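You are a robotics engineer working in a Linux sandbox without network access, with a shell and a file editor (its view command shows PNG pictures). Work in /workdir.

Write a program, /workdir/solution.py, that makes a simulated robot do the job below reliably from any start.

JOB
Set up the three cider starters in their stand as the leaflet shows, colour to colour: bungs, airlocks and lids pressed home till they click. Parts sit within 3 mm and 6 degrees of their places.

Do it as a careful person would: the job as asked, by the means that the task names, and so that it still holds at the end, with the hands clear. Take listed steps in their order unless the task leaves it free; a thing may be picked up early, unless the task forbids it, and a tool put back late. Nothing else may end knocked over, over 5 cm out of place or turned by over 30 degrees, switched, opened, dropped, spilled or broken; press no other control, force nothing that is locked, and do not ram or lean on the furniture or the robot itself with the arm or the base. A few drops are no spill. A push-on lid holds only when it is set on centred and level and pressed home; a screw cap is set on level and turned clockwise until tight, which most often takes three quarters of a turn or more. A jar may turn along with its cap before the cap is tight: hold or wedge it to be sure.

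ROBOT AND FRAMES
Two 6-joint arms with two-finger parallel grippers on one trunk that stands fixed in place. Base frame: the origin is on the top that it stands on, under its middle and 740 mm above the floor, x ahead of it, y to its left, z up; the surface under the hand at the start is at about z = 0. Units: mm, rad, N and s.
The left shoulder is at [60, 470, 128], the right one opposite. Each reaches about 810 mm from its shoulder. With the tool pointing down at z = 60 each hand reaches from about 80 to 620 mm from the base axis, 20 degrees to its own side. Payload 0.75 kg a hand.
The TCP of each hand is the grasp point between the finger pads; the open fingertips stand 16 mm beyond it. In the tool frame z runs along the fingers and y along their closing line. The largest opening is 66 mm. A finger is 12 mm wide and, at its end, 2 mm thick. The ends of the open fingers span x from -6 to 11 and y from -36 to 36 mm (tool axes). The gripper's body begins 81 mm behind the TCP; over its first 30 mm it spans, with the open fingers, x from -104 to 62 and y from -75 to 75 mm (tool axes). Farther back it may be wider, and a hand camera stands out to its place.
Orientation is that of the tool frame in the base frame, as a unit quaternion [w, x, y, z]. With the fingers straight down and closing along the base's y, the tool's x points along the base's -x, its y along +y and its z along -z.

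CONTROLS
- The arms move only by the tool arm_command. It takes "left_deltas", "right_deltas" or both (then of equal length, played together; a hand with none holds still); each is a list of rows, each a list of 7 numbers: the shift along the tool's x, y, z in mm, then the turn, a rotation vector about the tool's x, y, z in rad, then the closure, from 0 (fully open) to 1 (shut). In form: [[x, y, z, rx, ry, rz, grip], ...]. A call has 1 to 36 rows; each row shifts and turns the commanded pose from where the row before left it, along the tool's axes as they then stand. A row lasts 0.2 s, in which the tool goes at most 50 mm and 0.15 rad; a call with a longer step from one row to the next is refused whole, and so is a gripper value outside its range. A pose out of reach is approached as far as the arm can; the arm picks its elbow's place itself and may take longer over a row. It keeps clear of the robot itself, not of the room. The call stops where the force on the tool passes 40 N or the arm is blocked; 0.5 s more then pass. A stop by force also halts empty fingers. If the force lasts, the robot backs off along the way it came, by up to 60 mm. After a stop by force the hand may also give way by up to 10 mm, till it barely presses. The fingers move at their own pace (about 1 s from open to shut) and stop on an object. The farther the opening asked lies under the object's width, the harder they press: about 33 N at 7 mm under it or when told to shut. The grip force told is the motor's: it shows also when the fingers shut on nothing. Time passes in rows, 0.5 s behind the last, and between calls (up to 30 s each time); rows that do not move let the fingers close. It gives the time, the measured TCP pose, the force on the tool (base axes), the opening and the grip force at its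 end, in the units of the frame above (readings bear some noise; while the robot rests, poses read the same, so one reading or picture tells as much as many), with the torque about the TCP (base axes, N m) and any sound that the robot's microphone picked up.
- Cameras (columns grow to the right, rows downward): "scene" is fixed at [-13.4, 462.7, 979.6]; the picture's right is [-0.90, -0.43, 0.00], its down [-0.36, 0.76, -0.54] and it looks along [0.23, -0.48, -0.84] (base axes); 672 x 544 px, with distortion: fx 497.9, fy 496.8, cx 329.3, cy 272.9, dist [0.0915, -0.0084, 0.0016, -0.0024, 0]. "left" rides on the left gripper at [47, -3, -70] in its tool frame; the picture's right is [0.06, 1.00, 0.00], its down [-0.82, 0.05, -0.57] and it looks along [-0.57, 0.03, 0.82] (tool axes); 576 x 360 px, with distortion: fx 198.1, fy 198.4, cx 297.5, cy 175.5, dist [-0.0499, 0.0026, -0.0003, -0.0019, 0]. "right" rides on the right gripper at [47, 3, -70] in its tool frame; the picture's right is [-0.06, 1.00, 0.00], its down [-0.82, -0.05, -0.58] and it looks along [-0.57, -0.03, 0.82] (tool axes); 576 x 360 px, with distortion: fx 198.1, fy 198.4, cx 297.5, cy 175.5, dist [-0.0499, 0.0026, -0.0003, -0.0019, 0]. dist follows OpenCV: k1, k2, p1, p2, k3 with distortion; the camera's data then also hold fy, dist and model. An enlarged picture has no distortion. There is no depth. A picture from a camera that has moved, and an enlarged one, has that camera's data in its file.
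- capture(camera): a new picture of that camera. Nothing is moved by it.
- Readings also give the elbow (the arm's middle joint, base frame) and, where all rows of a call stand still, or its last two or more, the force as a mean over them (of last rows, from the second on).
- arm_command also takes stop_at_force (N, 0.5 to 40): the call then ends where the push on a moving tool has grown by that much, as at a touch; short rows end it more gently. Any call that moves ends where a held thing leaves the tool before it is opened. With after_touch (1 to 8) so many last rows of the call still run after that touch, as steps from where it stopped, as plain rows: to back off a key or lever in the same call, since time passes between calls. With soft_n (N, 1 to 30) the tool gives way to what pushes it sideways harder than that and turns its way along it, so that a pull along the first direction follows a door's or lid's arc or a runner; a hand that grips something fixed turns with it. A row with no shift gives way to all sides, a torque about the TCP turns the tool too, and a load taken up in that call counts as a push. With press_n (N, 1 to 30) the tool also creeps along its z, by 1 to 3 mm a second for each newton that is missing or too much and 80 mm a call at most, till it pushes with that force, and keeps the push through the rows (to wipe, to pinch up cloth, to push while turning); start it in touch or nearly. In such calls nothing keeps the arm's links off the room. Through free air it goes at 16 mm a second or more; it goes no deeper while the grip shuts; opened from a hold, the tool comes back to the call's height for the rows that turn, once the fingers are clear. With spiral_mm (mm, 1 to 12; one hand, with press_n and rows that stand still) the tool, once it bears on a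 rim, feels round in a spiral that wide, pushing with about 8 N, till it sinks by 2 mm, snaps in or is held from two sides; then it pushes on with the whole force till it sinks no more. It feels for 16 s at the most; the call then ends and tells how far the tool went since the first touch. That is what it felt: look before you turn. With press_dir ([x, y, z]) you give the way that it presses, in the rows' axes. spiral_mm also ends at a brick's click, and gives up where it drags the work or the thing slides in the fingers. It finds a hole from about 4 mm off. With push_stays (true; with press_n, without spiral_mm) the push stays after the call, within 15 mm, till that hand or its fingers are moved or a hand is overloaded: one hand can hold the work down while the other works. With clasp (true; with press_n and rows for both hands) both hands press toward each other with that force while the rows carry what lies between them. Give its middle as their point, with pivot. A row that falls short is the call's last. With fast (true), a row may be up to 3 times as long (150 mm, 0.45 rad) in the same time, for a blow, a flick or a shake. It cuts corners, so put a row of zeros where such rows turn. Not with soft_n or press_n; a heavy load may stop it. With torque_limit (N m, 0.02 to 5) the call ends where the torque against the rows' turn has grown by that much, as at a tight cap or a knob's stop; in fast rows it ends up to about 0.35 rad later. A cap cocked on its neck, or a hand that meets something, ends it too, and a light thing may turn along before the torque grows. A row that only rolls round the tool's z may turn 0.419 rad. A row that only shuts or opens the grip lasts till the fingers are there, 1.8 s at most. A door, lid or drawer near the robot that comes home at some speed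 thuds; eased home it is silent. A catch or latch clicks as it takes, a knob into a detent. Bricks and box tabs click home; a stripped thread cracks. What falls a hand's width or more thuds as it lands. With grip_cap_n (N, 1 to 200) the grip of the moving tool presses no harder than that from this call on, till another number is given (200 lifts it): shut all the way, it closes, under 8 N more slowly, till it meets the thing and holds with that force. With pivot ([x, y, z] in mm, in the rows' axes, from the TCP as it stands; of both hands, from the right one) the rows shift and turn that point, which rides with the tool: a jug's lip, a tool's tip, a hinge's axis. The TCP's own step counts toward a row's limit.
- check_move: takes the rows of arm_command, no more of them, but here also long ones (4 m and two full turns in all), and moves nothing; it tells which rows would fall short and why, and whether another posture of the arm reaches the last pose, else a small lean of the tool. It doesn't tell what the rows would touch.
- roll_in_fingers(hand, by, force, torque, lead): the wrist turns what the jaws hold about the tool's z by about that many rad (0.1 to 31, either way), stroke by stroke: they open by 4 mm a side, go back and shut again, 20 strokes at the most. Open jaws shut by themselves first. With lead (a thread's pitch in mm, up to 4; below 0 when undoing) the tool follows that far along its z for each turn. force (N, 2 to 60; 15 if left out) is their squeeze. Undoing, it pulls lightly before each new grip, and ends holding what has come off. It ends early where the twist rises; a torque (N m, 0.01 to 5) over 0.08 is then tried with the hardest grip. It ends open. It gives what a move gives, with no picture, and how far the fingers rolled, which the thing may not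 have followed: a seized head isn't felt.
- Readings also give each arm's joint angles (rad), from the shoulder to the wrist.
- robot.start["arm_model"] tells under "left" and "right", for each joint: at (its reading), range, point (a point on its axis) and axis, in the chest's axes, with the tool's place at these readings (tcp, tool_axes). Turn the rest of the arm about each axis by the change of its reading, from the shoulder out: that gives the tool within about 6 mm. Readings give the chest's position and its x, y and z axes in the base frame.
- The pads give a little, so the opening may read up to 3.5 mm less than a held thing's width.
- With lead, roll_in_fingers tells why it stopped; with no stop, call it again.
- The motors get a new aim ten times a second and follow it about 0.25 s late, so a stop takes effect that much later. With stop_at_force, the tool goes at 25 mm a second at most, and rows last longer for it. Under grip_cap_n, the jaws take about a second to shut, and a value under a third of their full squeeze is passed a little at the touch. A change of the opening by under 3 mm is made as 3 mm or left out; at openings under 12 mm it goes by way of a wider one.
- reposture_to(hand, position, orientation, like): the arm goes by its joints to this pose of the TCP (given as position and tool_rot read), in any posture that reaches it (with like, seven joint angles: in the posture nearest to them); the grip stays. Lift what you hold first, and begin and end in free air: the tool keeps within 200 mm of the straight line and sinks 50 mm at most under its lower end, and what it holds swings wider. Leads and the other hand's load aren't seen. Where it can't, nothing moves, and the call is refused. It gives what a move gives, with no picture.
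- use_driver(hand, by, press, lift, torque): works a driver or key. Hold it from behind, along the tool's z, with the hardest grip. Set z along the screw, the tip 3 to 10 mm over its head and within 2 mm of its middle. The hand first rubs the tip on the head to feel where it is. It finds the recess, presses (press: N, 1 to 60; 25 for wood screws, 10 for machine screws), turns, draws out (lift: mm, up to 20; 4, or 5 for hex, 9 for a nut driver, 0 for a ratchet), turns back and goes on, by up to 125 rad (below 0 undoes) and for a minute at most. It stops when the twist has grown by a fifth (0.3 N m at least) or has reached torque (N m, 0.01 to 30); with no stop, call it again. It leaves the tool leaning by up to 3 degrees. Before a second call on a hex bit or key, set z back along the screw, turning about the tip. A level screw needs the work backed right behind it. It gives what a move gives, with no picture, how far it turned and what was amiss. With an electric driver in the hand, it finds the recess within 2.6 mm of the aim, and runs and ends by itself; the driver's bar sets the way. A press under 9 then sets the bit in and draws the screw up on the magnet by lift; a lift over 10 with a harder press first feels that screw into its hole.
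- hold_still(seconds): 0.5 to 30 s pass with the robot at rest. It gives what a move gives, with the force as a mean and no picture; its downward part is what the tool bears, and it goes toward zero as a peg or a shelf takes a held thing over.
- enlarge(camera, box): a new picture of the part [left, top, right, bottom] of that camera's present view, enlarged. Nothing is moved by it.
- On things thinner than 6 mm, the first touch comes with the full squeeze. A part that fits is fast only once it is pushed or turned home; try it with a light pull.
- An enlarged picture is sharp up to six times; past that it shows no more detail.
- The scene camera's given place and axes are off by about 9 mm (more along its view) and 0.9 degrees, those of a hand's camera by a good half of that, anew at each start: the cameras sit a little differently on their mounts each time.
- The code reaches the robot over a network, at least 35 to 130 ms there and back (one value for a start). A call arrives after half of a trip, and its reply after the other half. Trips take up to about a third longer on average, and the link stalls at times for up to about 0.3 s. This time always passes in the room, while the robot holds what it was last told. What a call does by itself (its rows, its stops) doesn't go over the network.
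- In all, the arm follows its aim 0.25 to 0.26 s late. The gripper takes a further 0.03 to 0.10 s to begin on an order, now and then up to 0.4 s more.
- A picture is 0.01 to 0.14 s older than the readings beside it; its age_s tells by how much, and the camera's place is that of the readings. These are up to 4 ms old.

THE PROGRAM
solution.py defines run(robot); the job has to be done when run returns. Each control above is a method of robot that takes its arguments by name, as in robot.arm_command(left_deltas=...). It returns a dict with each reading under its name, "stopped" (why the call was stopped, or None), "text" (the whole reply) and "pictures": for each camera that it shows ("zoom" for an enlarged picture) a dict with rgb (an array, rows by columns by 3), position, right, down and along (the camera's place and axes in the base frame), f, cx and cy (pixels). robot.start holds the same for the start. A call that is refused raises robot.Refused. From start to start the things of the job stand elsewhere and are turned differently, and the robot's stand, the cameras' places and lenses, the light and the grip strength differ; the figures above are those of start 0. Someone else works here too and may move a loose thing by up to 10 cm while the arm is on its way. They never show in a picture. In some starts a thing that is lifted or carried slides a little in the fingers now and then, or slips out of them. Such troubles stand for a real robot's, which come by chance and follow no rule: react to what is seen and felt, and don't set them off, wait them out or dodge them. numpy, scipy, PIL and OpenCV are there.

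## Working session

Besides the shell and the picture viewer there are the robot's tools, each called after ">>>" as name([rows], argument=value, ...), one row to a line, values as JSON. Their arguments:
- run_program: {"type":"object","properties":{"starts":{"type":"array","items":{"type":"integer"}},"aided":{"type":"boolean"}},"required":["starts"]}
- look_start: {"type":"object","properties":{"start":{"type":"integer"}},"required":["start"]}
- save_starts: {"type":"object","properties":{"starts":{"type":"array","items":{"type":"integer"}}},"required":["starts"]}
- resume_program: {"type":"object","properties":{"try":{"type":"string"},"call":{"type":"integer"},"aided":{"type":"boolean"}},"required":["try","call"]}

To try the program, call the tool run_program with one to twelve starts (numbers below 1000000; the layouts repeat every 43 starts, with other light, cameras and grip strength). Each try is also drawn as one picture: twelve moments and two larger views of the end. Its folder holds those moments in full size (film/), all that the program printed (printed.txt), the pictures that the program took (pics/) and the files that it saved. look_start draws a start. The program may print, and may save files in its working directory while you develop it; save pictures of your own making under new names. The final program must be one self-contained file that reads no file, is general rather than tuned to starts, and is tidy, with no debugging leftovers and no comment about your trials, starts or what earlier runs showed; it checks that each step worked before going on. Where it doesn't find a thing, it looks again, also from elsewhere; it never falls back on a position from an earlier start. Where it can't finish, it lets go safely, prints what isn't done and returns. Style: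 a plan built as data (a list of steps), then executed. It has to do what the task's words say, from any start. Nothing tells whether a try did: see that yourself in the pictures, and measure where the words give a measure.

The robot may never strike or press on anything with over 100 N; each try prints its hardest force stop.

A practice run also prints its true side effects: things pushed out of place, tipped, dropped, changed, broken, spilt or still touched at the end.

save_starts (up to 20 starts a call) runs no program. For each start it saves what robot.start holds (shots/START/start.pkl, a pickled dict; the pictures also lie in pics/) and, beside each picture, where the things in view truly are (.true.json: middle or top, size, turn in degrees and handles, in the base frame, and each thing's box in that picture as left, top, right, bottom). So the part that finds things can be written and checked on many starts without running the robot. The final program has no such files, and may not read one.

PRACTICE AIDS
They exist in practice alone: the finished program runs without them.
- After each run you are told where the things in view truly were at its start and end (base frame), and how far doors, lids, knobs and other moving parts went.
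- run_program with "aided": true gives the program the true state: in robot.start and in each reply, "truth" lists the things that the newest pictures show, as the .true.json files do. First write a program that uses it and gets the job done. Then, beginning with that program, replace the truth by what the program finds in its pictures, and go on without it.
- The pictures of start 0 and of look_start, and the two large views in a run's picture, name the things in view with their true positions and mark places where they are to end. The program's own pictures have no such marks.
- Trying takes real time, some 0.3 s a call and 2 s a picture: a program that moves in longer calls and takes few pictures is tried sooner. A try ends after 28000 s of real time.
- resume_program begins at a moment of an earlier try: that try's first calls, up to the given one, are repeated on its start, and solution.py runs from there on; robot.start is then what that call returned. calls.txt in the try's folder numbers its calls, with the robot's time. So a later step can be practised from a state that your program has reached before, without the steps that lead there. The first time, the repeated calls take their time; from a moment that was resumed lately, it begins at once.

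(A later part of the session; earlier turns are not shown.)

```bash
cd /workdir && cat src/30_kin.py src/40_arm.py src/50_calib.py src/60_room.py
```

```text
# -------------------------------------------------------------- kinematics

class Chain:
    """One arm's six joints: pan, shoulder, elbow, roll, wrist and tool roll."""

    JOINTS = [0, 1, 3, 4, 5, 6]
    TOOL = np.array([[0, 0, 1.0], [0, 1, 0], [-1, 0, 0]])

    def __init__(self, model, chest):
        points, at = np.array(model["point"]), model["at"]
        side = np.sign(model["axis"][0][2])
        self.signs = np.array([side, 1, 1, side, 1, side])
        self.limits = np.array(model["range"])[self.JOINTS]
        self.shoulder = points[1] + chest
        upper = points[3] - points[1]
        self.lengths = norm(np.array([upper, points[5] - points[3], model["tcp"] - points[5]]))
        self.bend = np.arctan2(upper @ heading(side * at[0]), upper[2]) - at[1]

    def angles(self, readings):
        return np.array(readings)[self.JOINTS] * self.signs

    def links(self, q):
        """The tool's pose, and each joint's axis and a point on it."""
        q = np.asarray(q)
        turn = lambda about, angle: rot(np.multiply.outer(angle, about))
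        pan = turn(Z, q[..., 0])
        fore = pan @ turn(Y, q[..., 1] + q[..., 2] - np.pi / 2)
        hand = fore @ turn(X, q[..., 3]) @ turn(Y, q[..., 4])
        elbow = self.shoulder + self.lengths[0] * (pan @ turn(Y, q[..., 1] + self.bend))[..., 2]
        wrist = elbow + self.lengths[1] * fore[..., 0]
        pose = frame(wrist + self.lengths[2] * hand[..., 0], hand @ turn(X, q[..., 5]) @ self.TOOL)
        shoulder = np.broadcast_to(self.shoulder, elbow.shape)
        axes = np.stack([pan[..., 2], pan[..., 1], pan[..., 1], fore[..., 0], hand[..., 1], hand[..., 0]], -2)
        return pose, axes, np.stack([shoulder, shoulder, elbow, wrist, wrist, wrist], -2)

    def pose(self, q):
        return self.links(q)[0]

    def jacobian(self, q):
        pose, axes, points = self.links(q)
        return np.swapaxes(np.concatenate([np.cross(axes, origin(pose)[..., None, :] - points), axes], -1), -1, -2)

    def solve(self, pose, flipped=False):
        """The joint angles for tool poses, with the elbow up; NaN where out of reach."""
        upper, fore, tool = self.lengths
        wrist = origin(pose) - tool * axis(pose) - self.shoulder
        pan, span = np.arctan2(wrist[..., 1], wrist[..., 0]), norm(wrist)
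        with np.errstate(invalid="ignore"):
            at_shoulder = np.arccos((upper ** 2 + span ** 2 - fore ** 2) / (2 * upper * span))
            at_elbow = np.arccos((upper ** 2 + fore ** 2 - span ** 2) / (2 * upper * fore))
        lift = np.arccos(wrist[..., 2] / span) - at_shoulder - self.bend
        elbow = np.pi - at_elbow + self.bend
        forearm = rot(np.multiply.outer(pan, Z)) @ rot(np.multiply.outer(np.nan_to_num(lift + elbow) - np.pi / 2, Y))
        rest = np.swapaxes(forearm, -1, -2) @ pose[..., :3, :3] @ self.TOOL.T
        s = np.where(flipped, -1, 1)
        return np.stack([pan, lift, elbow, np.arctan2(s * rest[..., 1, 0], -s * rest[..., 2, 0]),
                         s * np.arccos(np.clip(rest[..., 0, 0], -1, 1)),
                         np.arctan2(s * rest[..., 0, 1], s * rest[..., 0, 2])], -1)

    def room(self, q):
        """How far the joints are from their stops and from the stretched elbow."""
        low = np.maximum(self.limits[:, 0], [-9, -9, self.bend + 0.1, -9, -9, -9])
        return np.nan_to_num(np.minimum(q - low, self.limits[:, 1] - q).min(-1), nan=-1)


# -------------------------------------------------------------------- arms

class Arm:
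    """One arm: its readings, its calibration and its moves.  `pose` is where the hand truly is."""

    # Expected size of the errors that calibration finds: the arm's base (shift, turn), five joint
    # offsets, four joints' sag, two link lengths and the camera's mount (shift, turn).
    ERROR_SPREAD = np.r_[[6, 6, 3], np.radians([0.4, 0.4, 1.5]), np.radians([1, 1, 3, 3, 3]),
                         np.radians([0.15] * 4), [0.7, 0.7], [6, 6, 6], np.radians([0.7] * 3)]
    STIFFNESS = np.array([43, 265, 227, 10.4, 37, 10.4]) * 1000
    MAX_ROWS = 36

    def __init__(self, robot, name):
        self.robot, self.name = robot, name
        self.side = 1 if name == "left" else -1
        self.chain = Chain(robot.start["arm_model"][name], np.array(robot.start["chest position"]))
        self.errors = np.zeros(len(self.ERROR_SPREAD))
        self.closure = 0.0
        self.held, self.in_hand = None, None
        self.clicks = 0
        self.lead = np.zeros(6)
        self.take(robot.start)
        self.wide = View(robot.start["pictures"][name])
        self.mount = inverse(self.pose) @ self.wide.pose

    def take(self, reply):
        """Keeps the readings of a reply."""
        w, x, y, z = reply[self.name + "_tool_rot"]
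        reading = frame(reply[self.name + "_position"], Rotation.from_quat([x, y, z, w]).as_matrix())
        q = self.chain.angles(reply[self.name + "_joint angles"])
        for _ in range(2):
            slope = self.chain.jacobian(q) * np.array([10] * 3 + [1500] * 3)[:, None]
            miss = gap(self.chain.pose(q), reading) * np.array([10] * 3 + [1500] * 3)
            q = q + np.linalg.solve(slope.T @ slope + np.eye(6) * 500 ** 2, slope.T @ miss)
        self.q = q
        self.opening = reply[self.name + "_gripper_width"]

    def true_pose(self, q, errors=None):
        """Where the hand is at these joint readings."""
        e = self.errors if errors is None else errors
        pose, axes, points = self.chain.links(q)
        levers = np.cross(axes, origin(pose)[..., None, :] - points)[..., 1:5, 2] / 300
        slip = np.zeros(np.broadcast_shapes(np.shape(q), e[..., :6].shape))
        slip[..., 1:] += e[..., 6:11]
        slip[..., 1:5] += e[..., 11:15] * levers
        pose, _, points = self.chain.links(q + slip)
        stretch = (unit(np.diff(points[..., 1:4, :], axis=-2)) * e[..., 15:17, None]).sum(-2)
        tilt = frame(self.chain.shoulder + e[..., :3], rot(e[..., 3:6]))
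        return tilt @ frame(stretch - self.chain.shoulder) @ pose

    def camera_in_hand(self, errors=None):
        e = self.errors if errors is None else errors
        return frame(origin(self.mount) + e[..., 17:20], rot(e[..., 20:23]) @ self.mount[:3, :3])

    def camera_pose(self, q, errors=None):
        return self.true_pose(q, errors) @ self.camera_in_hand(errors)

    @property
    def pose(self):
        return self.true_pose(self.q)

    def joints(self, pose, flipped=False):
        """The joint readings at which the hand truly has these poses; NaN where out of reach."""
        e = self.errors
        base = frame(self.chain.shoulder + e[:3], rot(e[3:6])) @ frame(-self.chain.shoulder)
        return self.chain.solve(inverse(base) @ pose, flipped) - np.r_[0, e[6:11]]

    def exact_joints(self, pose, near):
        """The joint readings for one pose, in the posture of the readings `near`."""
        q = np.array(near)
        weights = np.array([1] * 3 + [150] * 3)
        for _ in range(6):
            slope = self.chain.jacobian(q) * weights[:, None]
            miss = gap(self.true_pose(q), pose) * weights
            q = q + np.clip(np.linalg.solve(slope.T @ slope + np.eye(6) * 25, slope.T @ miss), -0.3, 0.3)
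        return q

    def command(self, rows, **options):
        reply = self.robot.arm_command(**{self.name + "_deltas": np.asarray(rows, float).tolist()}, **options)
        self.take(reply)
        self.clicks += any(sound in str(reply.get("heard")) for sound in ("snap", "click"))
        return reply

    def softness(self, q):
        """How far each joint sags, and how far it trails its command before it moves."""
        reach = norm((origin(self.chain.pose(q)) - self.chain.shoulder)[..., :2])[..., None] / 1000
        shoulder = np.eye(6)[1] * reach
        return (np.array([0, 0, 7, 0, 0, 0]) + 39 * shoulder) / 1000, (np.array([3, 7, 5, 1.5, 2, 2]) + 22 * shoulder) / 1000

    def give(self, q):
        """How far the hand gives way to each newton of a vertical push."""
        slope = self.chain.jacobian(q)
        return norm((slope[..., :3, :] * slope[..., 2:3, :] / self.STIFFNESS).sum(-1))

    def follow(self, goals, pace=1.0, push=None):
        """Turns the joints evenly to each goal in turn; `pace` is the share of the top speed.

        The command leads each joint by its stiction and, in touch with something, by what a downward `push` takes."""
        start, (sag, stiction) = self.q, self.softness(self.q)
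        lead = np.clip(self.lead, -stiction, stiction)
        load, wanted = self.lead - lead, -(push or 0) * self.chain.jacobian(start)[2] / self.STIFFNESS
        aims = [start + self.lead - sag]
        for goal in goals:
            lead = np.where(abs(goal - start) > 0.0008, np.sign(goal - start) * self.softness(goal)[1], lead)
            ends = [q + lead + extra - self.softness(q)[0] for q, extra in ((start, load), (goal, wanted))]
            fine = self.chain.pose(np.linspace(*ends, 13))
            steps = inverse(fine[:-1]) @ fine[1:]
            count = max(norm(origin(steps)).max() * 12 / 32, norm(rotvec(steps[:, :3, :3])).max() * 12 / 0.1, abs(goal - start).max() / 0.13)
            aims += list(np.linspace(*ends, int(count / pace) + 2)[1:])
            start, load = goal, wanted
        poses = self.chain.pose(aims)
        steps = inverse(poses[:-1]) @ poses[1:]
        rows = np.c_[origin(steps), rotvec(steps[:, :3, :3]), np.full(len(steps), self.closure)]
        for part in np.array_split(rows, -(-len(rows) // self.MAX_ROWS)):
            stop = self.command(part)["stopped"]
            if stop:
                self.lead = np.zeros(6)
                raise Trouble(stop.split(";")[0])
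        self.lead = lead if push is None else start + lead + load - self.q

    def go(self, poses, pace=0.3, push=None):
        """Moves the hand through poses nearby."""
        self.follow([self.exact_joints(pose, self.q) for pose in poses], pace, push)

    def glide(self, pose, pace=0.5):
        """Moves the hand along a straight line."""
        way = gap(self.pose, pose)
        shares = np.linspace(0, 1, int(norm(way[:3]) / 40) + 2)[1:, None]
        self.go(nudge(self.pose, way[:3] * shares, way[3:] * shares), pace)

    def descend(self, pose, heights):
        """Comes straight down towards a pose by way of these heights, and makes up for each miss."""
        for height in heights:
            self.glide(nudge(pose, height * Z), 0.4)
        for _ in range(4):
            miss = origin(pose) + heights[-1] * Z - origin(self.pose)
            if norm(miss[:2]) < 1.0 and abs(miss[2]) < 1.5:
                break
            self.go([nudge(self.pose, 0.8 * miss)])

    def sink(self, pose, step, push=0.0):
        """Goes a step down the vertical through a pose, against whatever is there.  Gives the height left."""
        miss = 0.6 * gap(self.pose, pose)
        self.go([nudge(self.pose, np.r_[miss[:2], -step], miss[3:])], 0.3, push)
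        return self.pose[2, 3] - pose[2, 3]

    def lower(self, pose, height, push=2.0):
        """Sinks towards a height above a pose until it is there or something bears the hand.  Gives the height left."""
        left = self.pose[2, 3] - pose[2, 3]
        for _ in range(12):
            before, left = left, self.sink(pose, np.clip(left - height, 1, 6), push if left < height + 3 or height < 5 else 0)
            if left < height + 0.7 or before - left < 0.7:
                break
        return left

    def push_home(self, pose, hardest, clicks):
        """Pushes down harder and harder until a click is heard."""
        for push in span(0, hardest, 3.5):
            if self.clicks == clicks:
                self.sink(pose, np.clip(self.pose[2, 3] - pose[2, 3], 1, 1 if push else 6), push)

    def rise(self):
        self.glide(nudge(self.pose, HOVER * Z))
        self.wait()

    def stir(self, pose, radius, push):
        """Circles over a pose with a light push, so that a part that is caught on a rim drops in."""
        turns = np.linspace(0, 1, 21)
        around = np.array([heading(4 * np.pi * t) * radius * min(1, 2.5 * t, 5 * (1 - t)) for t in turns])
        self.go(nudge(pose, around + (self.pose[2, 3] - pose[2, 3] - 2 - 2 * turns[:, None]) * Z), 0.5, push)

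    def relax(self):
        self.follow([self.q], 0.5, 0.0)

    def wait(self, **options):
        self.command([[0] * 6 + [self.closure]], **options)

    def set_opening(self, opening, squeeze=200):
        self.closure = float(np.clip(1 - opening / 66, 0, 1))
        self.wait(grip_cap_n=squeeze)

    def look(self, box=None):
        """A picture from the hand's camera, whole or enlarged."""
        if box is None:
            view = self.wide = View(self.robot.capture(camera=self.name)["pictures"][self.name])
        else:
            view = View(self.robot.enlarge(camera=self.name, box=[int(b) for b in box])["pictures"]["zoom"], self.wide.light)
        view.arm, view.q, view.pose = self, self.q, self.camera_pose(self.q)
        return view

    def zoom(self, points):
        """An enlarged picture that holds the given points; the fingers are masked."""
        wide = self.wide
        pixels = wide.project(place(wide.pose @ inverse(self.camera_pose(self.q)), points))
        half = np.clip((np.ptp(pixels, axis=0) / 2 / wide.size).max() + 0.04, 0.12, 0.5) * wide.size
        middle = np.clip((pixels.min(0) + pixels.max(0)) / 2, half, wide.size - half)
        view = self.look(np.r_[middle - half, middle + half])
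        view.ink["blocked"][:] = 0
        view.block([Edge(finger[finger[:, 2] > -40, :3]) for finger in np.split(finger_balls(self.opening), 2)], self.pose)
        return view

    def grips(self, thing):
        return -8 < self.opening - FITTINGS[thing.kind].width < 3

    def hold(self, thing, pose):
        """Notes that a thing is between the fingers, at this pose in the hand."""
        along = axis(pose)
        across = unit(np.cross(Y, along))
        self.held, self.in_hand = thing, frame(origin(pose), np.c_[across, np.cross(along, across), along])

    def aim(self, pose):
        """The hand's pose that brings the held thing to a pose with the least turn."""
        now = self.pose @ self.in_hand
        return frame(origin(pose), rot(swing(axis(now), axis(pose))) @ now[:3, :3]) @ inverse(self.in_hand)


# ------------------------------------------------------------- calibration

@dataclass(eq=False)
class Landmark:
    """Something that stood still while it was seen: its pose, first guess and the spread of that guess."""
    pose: np.ndarray
    spread: np.ndarray
    round: bool = True

    def __post_init__(self):
        self.guess = self.pose


class Sighting:
    """What one fit says about a landmark's pose in the camera's frame."""

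    def __init__(self, view, landmark, fit, in_hand=False):
        self.arm, self.q = view.arm, view.q
        self.landmark, self.in_hand = landmark, in_hand
        self.seen = inverse(view.pose) @ fit.pose
        turn = np.kron(np.eye(2), view.pose[:3, :3].T)
        information, pull = turn @ fit.information @ turn.T, turn @ fit.pull
        ray, noise = origin(self.seen), np.eye(6) * 0.01 ** 2 if in_hand else np.eye(6) * 0.04 ** 2
        noise[:3, :3] = np.eye(3) * (0.2 + 0.002 * norm(ray)) ** 2 + np.outer(ray, ray) * (0.004 + 4e-5 * norm(ray)) ** 2
        dull = np.linalg.inv(np.eye(6) + information @ noise)
        self.root = np.linalg.cholesky((dull @ information + information @ dull.T) / 2 + np.diag([1e-4] * 3 + [1] * 3)).T
        self.offset = np.linalg.solve(self.root.T, dull @ pull)

    def miss(self, camera):
        """The weighted miss, and its slope by a shift and turn of the landmark."""
        now = inverse(camera) @ self.landmark.pose
        change = gap(self.seen, now)
        if self.landmark.round:
            change[3:] = swing(axis(self.seen), axis(now))
        return self.root @ change + self.offset, self.root @ np.kron(np.eye(2), camera[:3, :3].T)


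def calibrate(arms, sightings, limits=(4, 3)):
    """Adjusts the arms' errors and the landmarks to the sightings; misses beyond a limit count little."""
    count = len(Arm.ERROR_SPREAD)
    landmarks = list(dict.fromkeys(s.landmark for s in sightings))
    column = {landmark: 2 * count + 6 * k for k, landmark in enumerate(landmarks)}
    spread = np.hstack([Arm.ERROR_SPREAD] * 2 + [landmark.spread for landmark in landmarks])
    probes = np.r_[np.zeros((1, count)), np.diag(Arm.ERROR_SPREAD * 1e-3)][:, None]
    for limit in limits:
        normal = np.diag(1 / spread ** 2)
        pull = normal @ np.hstack([arm.errors for arm in arms] + [gap(m.guess, m.pose) for m in landmarks])
        for index, arm in enumerate(arms):
            own = [s for s in sightings if s.arm is arm]
            if not own:
                continue
            cameras = arm.camera_pose(np.array([s.q for s in own]), arm.errors + probes)
            cameras[:, [s.in_hand for s in own]] = arm.camera_in_hand(arm.errors + probes)
            turns = cameras[1:, :, :3, :3] @ np.swapaxes(cameras[0, :, :3, :3], -1, -2)
            turns = turns[..., [2, 0, 1], [1, 2, 0]] / (Arm.ERROR_SPREAD * 1e-3)[:, None, None]
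            shifts = (origin(cameras[1:]) - origin(cameras[0])) / (Arm.ERROR_SPREAD * 1e-3)[:, None, None]
            for k, sighting in enumerate(own):
                miss, slope = sighting.miss(cameras[0, k])
                lever = origin(sighting.landmark.pose) - origin(cameras[0, k])
                slope = np.c_[-slope @ np.c_[shifts[:, k] + np.cross(turns[:, k], lever), turns[:, k]].T, slope]
                at = np.r_[index * count + np.arange(count), column[sighting.landmark] + np.arange(6)]
                sighting.error = norm(miss)
                weight = 1 / (1 + (sighting.error / limit) ** 2)
                normal[np.ix_(at, at)] += weight * slope.T @ slope
                pull[at] += weight * slope.T @ miss
        change = -spread * np.linalg.solve(normal * np.outer(spread, spread), pull * spread)
        for index, arm in enumerate(arms):
            arm.errors = arm.errors + change[index * count:][:count]
        for landmark, k in column.items():
            landmark.pose = nudge(landmark.pose, change[k:k + 3], change[k + 3:k + 6])


# --------------------------------------------------------------- clearance

def balls(points, radius):
    return np.c_[points, np.full(len(points), radius)]


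def finger_balls(opening):
    z = np.array([16, 9, 1, -9, -20, -33, -47, -61, -75])
    back, front, thick = (np.interp(-z, [-16, 20, 60], v) for v in ([-2.3, -15.2, -20], [7.7, 15, 20], [1.5, 17.6, 32]))
    points = np.vstack([np.c_[x, y + opening / 2, z] for x, y in
                        ((back, 0 * z), (front, 0 * z), (back, thick / 3), (front, thick), ((back + front) / 2, thick))])
    return balls(np.r_[points, points * [1, -1, 1]], 0)


# The hand's body and camera, and the forearm and upper arm by their share of the link: balls with a margin.
HAND_BALLS = np.vstack([
    balls(grid([-17, 17], span(-66, 66, 22), [-94]), 17),
    balls(grid([48], [-9, 9], [-70, -90]), 19),
    balls(grid([-82, -55], [-12, 12], [-113, -130]), 26),
    balls(grid([-15, 15], [-15, 15], [-115, -140]), 30),
    balls(grid([0], [0], [-170, -200]), 40),
])
# Solids of each kind: (half sizes of a box, or radius and half height of a cylinder; height of the middle).
SOLIDS = {
    "stand": [((150, 48, 16), 0)], "holder": [((85, 22, 13), 0)],
    "bottle": [((28, 44), -17), ((23, 4), 31), ((17, 13), 48)],
    "bung": [((16.5, 7), 6), ((11.7, 6), -7)], "airlock": [((17, 23), 10), ((4, 10), -23)],
    "bell": [((11, 17), 0)], "lid": [((20.5, 5.5), 0)],
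    "mast": [((56, 40), 40), ((38, 600), 600)], "base": [((112, 10), 10), ((66, 75), 75)],
    "leaflet": [((3, 212, 145), 143)], "prop": [((60, 212, 60), 60)],
}


def surface(kind):
    """Points on a part's surface, in its own frame."""
    profile = [(size[0], z + h) for size, z in SOLIDS[kind] for h in np.linspace(-size[1], size[1], 2 + int(size[1] / 15))]
    return rings(*profile)[::4]


def distance(kind, pose, points):
    """The distance of points from a thing's surface; below zero inside."""
    local, least = (points - origin(pose)) @ pose[:3, :3], np.inf
    for size, z in SOLIDS[kind]:
        flat = abs(local - z * Z)
        over = (flat if len(size) == 3 else np.stack([norm(flat[..., :2]), flat[..., 2]], -1)) - size
        least = np.minimum(least, norm(np.maximum(over, 0)) + np.minimum(over.max(-1), 0))
    return least


def arm_balls(arm, q, opening):
    """Balls (x, y, z, radius) that cover an arm at the joint readings q."""
    pose = arm.true_pose(q)
    elbow, wrist = np.moveaxis(arm.chain.links(q)[2][..., 2:4, None, :], -3, 0)
    share = np.linspace(0, 1, 7)[:, None]
    hand = np.vstack([finger_balls(opening), HAND_BALLS])
    points = np.concatenate([place(pose, hand[:, :3]), elbow + share * (wrist - elbow)], -2)
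    return points, np.r_[hand[:, 3], [50] * len(share)]
```

```bash
cd /workdir && cat src/70_world.py src/80_plan.py
```

```text
# ------------------------------------------------------------------- world

@dataclass(eq=False)
class Thing:
    kind: str
    colour: str = None
    pose: np.ndarray = None
    starter: str = None       # the colour of the starter in which it sits
    home: bool = False
    last_seen: np.ndarray = None

    def __str__(self):
        return self.kind if self.colour in (None, "white") else "%s %s" % (self.colour, self.kind)


def resting(kind, pose):
    """The nearest pose in which a thing of this kind rests on the table."""
    tilt, z = min(RESTS[kind], key=lambda rest: abs(rest[0] - np.arccos(np.clip(pose[2, 2], -1, 1))))
    along = axis(pose) if 0.1 < tilt < 3 else pose[:3, 0]
    return frame([pose[0, 3], pose[1, 3], z], rot(np.arctan2(along[1], along[0]) * Z) @ rot(tilt * Y))


def clusters(found, radius):
    """Groups finds (score, view, fit) by place, the best supported group first."""
    while found:
        spots = np.array([origin(fit.pose)[:2] for _, _, fit in found])
        near = norm(spots[:, None] - spots) < radius
        weights = np.array([score for score, _, _ in found]) ** 6
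        members = near[np.argmax(near @ weights)]
        yield sorted((f for f, member in zip(found, members) if member), key=lambda f: -f[0])
        found = [f for f, member in zip(found, members) if not member]


class World:
    """What is known of the things and the room, and the looking that finds it out."""

    # Hand poses, for the left arm and mirrored for the right one: bearing and distance from the
    # shoulder, height, and the hand's yaw, lean and sideways tip.
    PARK = (0.2, 250, 250, 0, 0, 0)
    SURVEY = [(0.4, 280, 230, -0.6, -0.4, -0.2), (0.3, 250, 290, -1.5, 0.4, -0.2), (0.5, 420, 280, -1.3, 0.4, 0),
              (1.6, 290, 230, -2.1, -0.2, -0.2), (1.1, 440, 280, -1.2, -0.6, -0.2), (0.8, 480, 260, 2.1, -0.5, 0.2),
              (0.8, 410, 280, 1.7, -0.5, -0.1), (0.15, 250, 270, 1.1, 0.3, 0), (0.3, 260, 260, 0.7, -0.3, 0)]
    WALL_HEIGHT = 290
    FINGER_BOX = (168, 90, 428, 252)
    ON_TABLE = np.r_[100, 100, 0.1, 1e-3, 1e-3, 0.5]

    def __init__(self, robot):
        self.arms = [Arm(robot, name) for name in HANDS]
        self.stand, self.holder, self.leaflet = Thing("stand"), Thing("holder"), Thing("leaflet")
        self.parts = [Thing(kind, "white" if kind == "bell" else colour) for kind in KINDS for colour in COLOURS]
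        self.walls = np.array([660.0, 600.0, -560.0])
        self.sightings = []
        self.feet = {}
        self.imagined = []
        self.random = np.random.default_rng(0)
        self.mishaps = 0

    @staticmethod
    def station(arm, bearing, reach, height, yaw, lean, tip):
        s = -arm.side
        pose = frame(arm.chain.shoulder * [1, 1, 0] + reach * heading(s * bearing) + height * Z,
                     hand_pose(s * (bearing + yaw), lean) @ rot(s * tip * X))
        return arm.joints(pose)

    def see_fingers(self, arm):
        """Finds the open fingers in the hand's own picture, which tells where its camera sits."""
        view = arm.look(self.FINGER_BOX)
        view.pose = arm.camera_in_hand()
        edges = finger_edges(arm.opening)
        guess = best_shift([view], edges, None, frame(), grid(span(-18, 18, 1.5), span(-18, 18, 1.5), span(-16, 16, 8)), 4)
        fit = fit_shape([view], edges, None, guess, [5, 5, 8, 0.02, 0.02, 0.03], (12, 8, 5, 3, 2))
        if fit.support > 0.85:
            self.sightings.append(Sighting(view, Landmark(frame(), np.r_[[0.1] * 3, [1e-3] * 3], False), fit, True))
        return fit.support > 0.85

    def first_survey(self):
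        views = []
        for arm in self.arms:
            arm.follow([self.station(arm, *self.PARK)])
        for arm in self.arms:
            fingers = 0
            for spot in self.SURVEY:
                arm.follow([self.station(arm, *spot)])
                arm.wait()
                views.append(arm.look())
                if fingers < 2:
                    fingers += self.see_fingers(arm)
            arm.follow([self.station(arm, *self.PARK)])
        self.first_calibration(views)
        self.find_room(views)
        self.find_parts(views, self.parts)

    def first_calibration(self, views):
        """Calibrates the arms on the small parts: first roughly on the coloured ones, then on all."""
        fingers = list(self.sightings)
        for doubt, radius, limits in (((8, 0.05), 90, (60, 40, 25, 15, 10, 7, 5, 4, 3)), ((2, 0.015), 15, (6, 4, 3, 3))):
            self.sightings = list(fingers)
            found = [(kind, colour, (score, view, fit)) for view in views for score, kind, colour, fit in small_parts(view, doubt)
                     if score > 0.7 and (kind != "bell" or radius < 50)]
            for key in dict.fromkeys(f[:2] for f in found):
                for group in list(clusters([f[2] for f in found if f[:2] == key], radius))[:3 if key[0] == "bell" else 1]:
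                    landmark = Landmark(resting(key[0], group[0][2].pose), self.ON_TABLE)
                    self.sightings += [Sighting(view, landmark, fit) for _, view, fit in group]
            calibrate(self.arms, self.sightings, limits)
            for view in views:
                view.pose = view.arm.camera_pose(view.q)

    def find_room(self, views):
        """Finds the walls, the stand, the holder and the leaflet."""
        table = cv2.blur(top_view(views, ["table"], 0)["table"], (5, 5))
        xs, ys = TABLE
        ahead = np.percentile(table[:, abs(ys) < 560], 75, axis=1) < 0.6
        beside = np.percentile(table[(xs > 200) & (xs < 620)], 60, axis=0) < 0.6
        self.walls = np.array([min(xs[ahead & (xs > 600)], default=xs[-1]), min(ys[beside & (ys > 540)], default=ys[-1]),
                               max(ys[beside & (ys < -540)], default=ys[0])])
        for thing in (self.holder, self.leaflet):
            score, pose = match(views, *PATTERNS[thing.kind])
            if score > PATTERN_SCORES[thing.kind]:
                thing.pose = nudge(pose, RESTS[thing.kind][0][1] * Z)
        self.find_stand(views)

    def find_stand(self, views):
        score, pose = match(views, *PATTERNS["stand"])
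        if score > PATTERN_SCORES["stand"]:
            pose = nudge(pose, 16 * Z)
            self.move_stand(fit_shape(facing(views, pose), OUTLINES["stand"], None, pose, [5, 5, 0.1, 1e-3, 1e-3, 0.05]).pose)
        return score > PATTERN_SCORES["stand"]

    def move_stand(self, pose):
        self.stand.pose = pose
        for colour, x in SOCKETS.items():
            self.move_starter(colour, place(pose, np.array([[x, 4, -16]]))[0])

    def move_starter(self, colour, foot):
        self.feet[colour] = foot
        for thing in self.starter(colour):
            thing.pose = self.seat(thing.kind, colour)

    def starter(self, colour):
        """The parts that sit in one socket, from the bottom up."""
        return [thing for thing in self.parts if thing.starter == colour]

    def seat(self, kind, colour):
        return frame(self.feet[colour] + FITTINGS[kind].height * Z)

    def goal(self, kind, colour):
        return nudge(self.seat(kind, colour), FITTINGS[kind].let_go * Z)

    @contextmanager
    def imagine(self, kind, colours):
        """For a while, takes the earlier steps as done, and this one for these colours."""
        self.imagined = [(k, self.seat(k, colour)) for k in KINDS[:KINDS.index(kind) + 1]
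                         for colour in (colours if k == kind else COLOURS)]
        yield
        self.imagined = []

    @staticmethod
    def lose(thing):
        thing.last_seen, thing.pose = origin(thing.pose), None

    def lookouts(self, thing):
        """Places from which to look for a thing, as (arm, joint readings): the survey's and others near them."""
        found = []
        for scatter in (0, 1):
            for arm in self.arms:
                for spot in self.SURVEY + self.random.normal(size=np.shape(self.SURVEY)) * [0.2, 40, 15, 0.5, 0.15, 0.1] * scatter:
                    q = self.station(arm, *spot)
                    if arm.chain.room(q) > 0.1 and self.clearance(arm, q, 66) > 25 and not self.other(arm).held:
                        local = place(inverse(arm.camera_pose(q)), np.zeros((1, 3)) + (0 if thing.last_seen is None else thing.last_seen * [1, 1, 0]))[0]
                        found.append((norm(local) + 500 * norm(unit(local) - unit(np.array([0, -0.35, 1]))) + 100 * scatter, arm, q))
        return [f[1:] for f in sorted(found, key=lambda f: f[0])]

    def taken(self, kind, pose, but):
        """Whether something else is known to be where a thing seems to be."""
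        others = [t for t in self.parts + [self.stand] if t.pose is not None and t not in but]
        return any(distance(t.kind, t.pose, origin(pose)) < (20 if kind == "bottle" else 5) for t in others)

    def find_parts(self, views, wanted):
        """Looks for the wanted parts anywhere in the views.  Gives those that it found."""
        found = []
        if any(t.kind == "bottle" for t in wanted):
            for score, colour, pose in bottles(views):
                thing = next((t for t in wanted if (t.kind, t.colour) == ("bottle", colour) and t not in found), None)
                if thing and not self.taken("bottle", pose, set(wanted) - set(found)):
                    thing.pose = pose
                    found.append(thing)
        seen = [(kind, colour, (score, view, fit)) for view in views for score, kind, colour, fit in small_parts(view) if score > 0.55]
        groups = [(sum(f[0] ** 6 for f in group), key, group) for key in dict.fromkeys(f[:2] for f in seen)
                  for group in clusters([f[2] for f in seen if f[:2] == key], 15)]
        for weight, key, group in sorted(groups, key=lambda g: -g[0]):
            pose = resting(key[0], group[0][2].pose)
            rivals = [t for t in wanted if (t.kind, t.colour) == key and t not in found]
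            if rivals and weight > 0.08 and not self.taken(key[0], pose, set(wanted) - set(found)):
                thing = min(rivals, key=lambda t: 1e3 if t.pose is None else norm(origin(t.pose) - origin(pose)))
                thing.pose = resting(key[0], fit_shape([f[1] for f in group], OUTLINES[key[0]], key[1], pose, self.ON_TABLE, (3, 2)).pose)
                found.append(thing)
        return found

    def obstacles(self, ignore=()):
        found = self.imagined + [("mast", frame())] + [("base", frame(arm.chain.shoulder * [1, 1, 0])) for arm in self.arms]
        found += [(t.kind, t.pose) for t in self.parts + [self.stand, self.holder] if t.pose is not None and t not in ignore]
        if self.leaflet.pose is not None:
            found += [("leaflet", self.leaflet.pose @ frame(rotation=rot(LEAFLET_LEAN * Y))), ("prop", self.leaflet.pose @ frame(85 * X))]
        return found

    def room_for(self, points, radii, ignore=()):
        """The least distance of each set of balls from the walls and the things, up to 60 mm."""
        x, y, z = np.moveaxis(points, -1, 0)
        low_walls = np.maximum(np.minimum(self.walls[0] - x, y - self.walls[2]), z - self.WALL_HEIGHT)
        room = np.minimum(np.minimum(low_walls, self.walls[1] - y) + 10, 60.0 + radii)
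        for kind, pose in self.obstacles(ignore):
            size = max(norm(np.array(size)) + abs(height) for size, height in SOLIDS[kind])
            near = (abs(x - pose[0, 3]) < size + 70) & (abs(y - pose[1, 3]) < size + 70) & (z < pose[2, 3] + size + 70)
            room[near] = np.minimum(room[near], distance(kind, pose, points[near]))
        return (room - radii).min(-1)

    def clearance(self, arm, q, opening, ignore=()):
        """How clear of the table and the things an arm is at the joint readings q."""
        points, radii = arm_balls(arm, q, opening)
        height = (points[..., 2] - radii).min(-1)
        return np.minimum.reduce([self.room_for(points, radii, ignore), 3.5 * height, height + 5])

    def travel_room(self, arm, q):
        """How clear an arm and its load are, also of the other arm; below zero where a bottle would tip."""
        room = self.clearance(arm, q, arm.opening)
        other = self.other(arm)
        (points, radii), (far, sizes) = ((p[..., -len(HAND_BALLS) - 7::2, :], r[-len(HAND_BALLS) - 7::2])
                                         for p, r in (arm_balls(arm, q, 0), arm_balls(other, other.q, 0)))
        room = np.minimum(room, (norm(points[..., None, :] - far) - radii[:, None] - sizes).min((-1, -2)) - 60)
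        if arm.held:
            pose = arm.true_pose(q) @ arm.in_hand
            points = place(pose, surface(arm.held.kind))
            room = np.minimum.reduce([room, self.room_for(points, 0), points[..., 2].min(-1)])
            if arm.held.kind == "bottle":
                room[pose[..., 2, 2] < min(np.cos(0.25), (arm.pose @ arm.in_hand)[2, 2] - 0.005)] = -100
        return room

    def other(self, arm):
        return self.arms[self.arms.index(arm) - 1]

    def dither(self, count):
        """Small random costs that grow with each mishap, so that a second try differs from the first."""
        return self.random.random(count) * min(self.mishaps, 3)


# ---------------------------------------------------------------- planning

@dataclass
class Grip:
    """How the fingers meet a part.  Heights are along the part's axis, from its middle."""
    opening: float     # of the fingers as they come and go
    squeeze: float     # with none, the fingertips rest on the part's top
    height: float
    depth: float       # how far beyond the TCP the fingers meet the part
    lowest: float      # the fingertips stay above this height
    leans: dict        # degrees between the fingers and the part's axis, and what each costs at a starter

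    def cost_of(self, hands):
        """What the leans of these hand poses cost."""
        leans = np.degrees(np.arctan2(-hands[..., 2, 0], -hands[..., 2, 2]))
        return np.interp(leans, *zip(*sorted(self.leans.items())))

    def hands(self):
        """The hand's poses in the part's frame, by lean and spin."""
        leans = np.radians(list(self.leans))[:, None]
        turn = hand_pose(SPINS, leans)
        touch = np.multiply.outer(2.5 + (0 if self.squeeze else 5) * np.sign(leans), X) + self.depth * Z
        poses = frame(self.height * Z - (turn @ touch[..., None])[..., 0], turn)
        tips = place(poses, np.array([[-2.3, 0, 16], [7.7, 0, 16]]))[..., 2].min(-1)
        return nudge(poses, np.maximum(self.lowest - tips, 0)[..., None] * Z)


SPINS = np.radians(span(0, 345, 15))
STEEP = {12: 0, 0: 0.2, 25: 0.3, -12: 0.8, 38: 0.9, -25: 1.5, 50: 2, 60: 3}
SIDEWAYS = {55: 0, 65: 0.3, 78: 0.8, 90: 1.5, 30: 0, 12: 0, 105: 20, 120: 20, -60: 20, -75: 20, -90: 20, -105: 20, -120: 20}
GRIPS = {
    "bottle": Grip(52, 200, 57, 3, 41, STEEP),
    "bung": Grip(49, 10, 7, 9, 1, STEEP),
    "airlock": Grip(50, 200, 2, 5, -12, SIDEWAYS),
    "bell": Grip(38, 10, 13, 11, 7, STEEP),
    "lid": Grip(57, 10, 1, 11, -3.3, STEEP),
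}
PRESSES = {
    "bung": Grip(18, 0, 13, 16, 13, STEEP),
    "airlock": Grip(50, 200, 22, 5, -12, STEEP),
    "lid": Grip(20, 0, 5.5, 16, 5.5, STEEP),
}
HOVER = 55
RELAY_COST = 2.5


@dataclass
class Way:
    """A way to hold a part at a pose: the hand's pose in the part's frame, and the joint readings above it."""
    cost: float
    arm: Arm
    pose: np.ndarray
    hand: np.ndarray
    above: np.ndarray


def ways(world, arm, thing, pose, hands, opening):
    """For each row of hand poses, the best way to hold a thing at a pose; its cost is infinite if there is none."""
    if not arm.held:
        lowest = place(pose @ hands, finger_balls(opening)[:, :3])[..., 2].min(-1)
        hands = hands @ frame(-np.clip(2 - lowest, 0, 5)[..., None] * Z)
    poses = np.repeat((pose @ hands)[..., None, :, :], 2, -3)
    slant = abs(poses[..., 2, 1])
    q, above = (arm.joints(nudge(poses, z * Z), np.array([False, True])) for z in (0, HOVER))
    both = np.stack([q, above])
    room, wrist = arm.chain.room(both).min(0), np.nan_to_num(abs(both[..., 4]).min(0))
    good = (room > 0.07) & (wrist > 0.25) & (np.nan_to_num(abs(q - above)).max(-1) < 0.7) & (slant < 0.45)
    cost = np.full(room.shape, np.inf)
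    if good.any():
        clear = world.clearance(arm, np.linspace(q[good], above[good], 3), opening, [thing]).min(0)
        cost[good] = (np.where(clear > 2.5, (np.maximum(8 - clear, 0) / 3) ** 2 - clear / 100, np.inf)
                      + (np.maximum(0.35 - room[good], 0) / 0.2) ** 2 + (np.maximum(0.7 - wrist[good], 0) / 0.4) ** 2
                      + abs(q[good]) @ [0, 0, 0, 0.3, 0, 0.1] + 0.3 * (q[good][:, 4] < 0)
                      + 6 * slant[good] + 0.5 * arm.give(q[good]) + world.dither(good.sum()))
    best = [np.unravel_index(np.argmin(row), row.shape) for row in cost]
    return [Way(cost[k][spin, flip], arm, pose, hands[k, spin], above[k, spin, flip]) for k, (spin, flip) in enumerate(best)]


def costs(options):
    return np.array([way.cost for way in options])


def grip_ways(world, arm, thing, pose, grip):
    options = ways(world, arm, thing, pose, grip.hands(), grip.opening)
    for way in options:
        way.cost += grip.cost_of(way.hand)
    return options


def free_poses(world, thing, arms, count=8):
    """Poses on the free table that suit these arms."""
    spots = grid(span(-20, 600, 20), span(-600, 600, 20), [10])
    room = world.room_for(spots[:, None] + np.multiply.outer([0, 100], Z), np.array([35, 50]), [thing])
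    score = sum(((norm((spots - arm.chain.shoulder)[:, :2]) - 370) / 100) ** 2 for arm in arms) - np.minimum(room, 30) / 15
    score[room < 12] = np.inf
    for _ in range(count):
        spot = spots[np.argmin(score)]
        if score.min() < np.inf:
            yield from (nudge(pose, spot * [1, 1, 0]) for pose in rest_poses(thing.kind, 6))
        score[norm(spots - spot) < 70] = np.inf


def plan_move(world, thing, goal, holds, direct):
    """The best way to take a thing towards its goal: straight there, or to a place on the table first.

    Each hold is an arm, rows of hand poses and the cost of each row.  Gives the row and the way to put it."""
    grip, best = GRIPS[thing.kind], (np.inf, None, None)

    def consider(arm, hands, before, pose, after):
        nonlocal best
        options = ways(world, arm, thing, pose, hands, grip.opening)
        total = before + costs(options) + after
        if total.min() < best[0]:
            best = (total.min(), np.argmin(total), options[np.argmin(total)])

    for arm, hands, before in holds if direct else ():
        consider(arm, hands, before, goal, grip.cost_of(hands[:, 0]))
    for second in world.arms:
        last = RELAY_COST + costs(grip_ways(world, second, thing, goal, grip))
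        with world.imagine(thing.kind, COLOURS):
            for arm, hands, before in holds:
                for pose in free_poses(world, thing, (arm, second)) if before.min() + last.min() + 1 < best[0] else ():
                    after = (costs(ways(world, second, thing, pose, grip.hands(), grip.opening)) + last).min()
                    if before.min() + after < best[0]:
                        consider(arm, hands, before, pose, after)
    if best[2] is None:
        raise Trouble("no way to move the %s" % thing)
    return best[1:]


def pick_ways(world, thing):
    grip = GRIPS[thing.kind]
    return {arm: ways(world, arm, thing, thing.pose, grip.hands(), grip.opening) for arm in world.arms}


def hemmed_in(world, thing):
    """Whether the starters, as they grow, will make a part hard to get at."""
    now = min(costs(picks).min() for picks in pick_ways(world, thing).values())
    with world.imagine(thing.kind, COLOURS):
        return min(costs(picks).min() for picks in pick_ways(world, thing).values()) > now + RELAY_COST


def plan_pick(world, thing, goal, direct):
    picks = pick_ways(world, thing)
    row, put = plan_move(world, thing, goal, [(arm, GRIPS[thing.kind].hands(), costs(picks[arm])) for arm in picks], direct)
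    return picks[put.arm][row]


def plan_put(world, arm, goal, direct):
    hands = frame(rotation=rot(SPINS[:, None] * Z)) @ inverse(arm.in_hand)
    return plan_move(world, arm.held, goal, [(arm, hands[None], np.zeros(1))], direct)[1]


def plan_order(world, kind):
    """The order of the starters in which no part stands in the way of a later one."""

    @cache
    def cost(colour, before):
        with world.imagine(kind, before):
            return min([100] + [way.cost for arm in world.arms for way in grip_ways(world, arm, None, world.goal(kind, colour), GRIPS[kind])])

    return min(permutations(COLOURS), key=lambda order: sum(cost(c, frozenset(order[:k])) for k, c in enumerate(order)))


def plan_press(world, thing):
    way = min((way for arm in world.arms for way in grip_ways(world, arm, thing, thing.pose, PRESSES[thing.kind])),
              key=lambda way: way.cost)
    if way.cost == np.inf:
        raise Trouble("no way to press the %s" % thing)
    return way


def route(world, arm, goal):
    """Joint waypoints to a goal that keep clear of everything, and keep a bottle upright."""
    ends = np.array([arm.q, goal])
    lifted = [arm.joints(nudge(arm.true_pose(q), z * Z), q[4] < 0) for q in ends for z in (30, 70, 120, 180)]
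    mixed = np.linspace(*ends, 100) + world.random.normal(size=(100, 6)) * [0.25, 0.3, 0.3, 0.1, 0.3, 0.3]
    spots = np.linspace(*origin(arm.true_pose(ends)), 240) + world.random.uniform([-120, -120, 0], [80, 120, 150], (240, 3))
    level = arm.joints(frame(spots, rot(world.random.uniform(-np.pi, np.pi, (240, 1)) * Z) @ arm.pose[:3, :3]), arm.q[4] < 0)
    nodes = np.vstack([ends, lifted, world.station(arm, *world.PARK), mixed, level])
    nodes = nodes[(arm.chain.room(nodes) > 0.05) | (np.arange(len(nodes)) < 2)]
    room = world.travel_room(arm, nodes)
    nodes, room = (v[(room > 15) | (np.arange(len(room)) < 2)] for v in (nodes, room))
    lengths = norm((nodes[:, None] - nodes) * [2, 2, 2, 0.7, 1, 0.4]) + 0.3
    checked = set()
    for _ in range(600):
        _, previous = dijkstra(lengths, indices=0, return_predecessors=True)
        if previous[1] < 0:
            break
        way = [1]
        while way[0]:
            way.insert(0, previous[way[0]])
        for a, b in zip(way, way[1:]):
            if (a, b) not in checked:
                path = np.linspace(nodes[a], nodes[b], int(lengths[a, b] * 14) + 3)
                run = np.r_[0, np.cumsum(norm(np.diff(origin(arm.chain.pose(path)), axis=0)))]
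                needed = np.minimum(np.minimum(room[a] + 0.1 * run, room[b] + 0.1 * (run[-1] - run)), 22) - 2
                if (world.travel_room(arm, path) < needed).any():
                    lengths[a, b] = lengths[b, a] = np.inf
                    break
                checked.add((a, b))
        else:
            return nodes[way[1:]]
    raise Trouble("no clear way for the %s arm" % arm.name)
```

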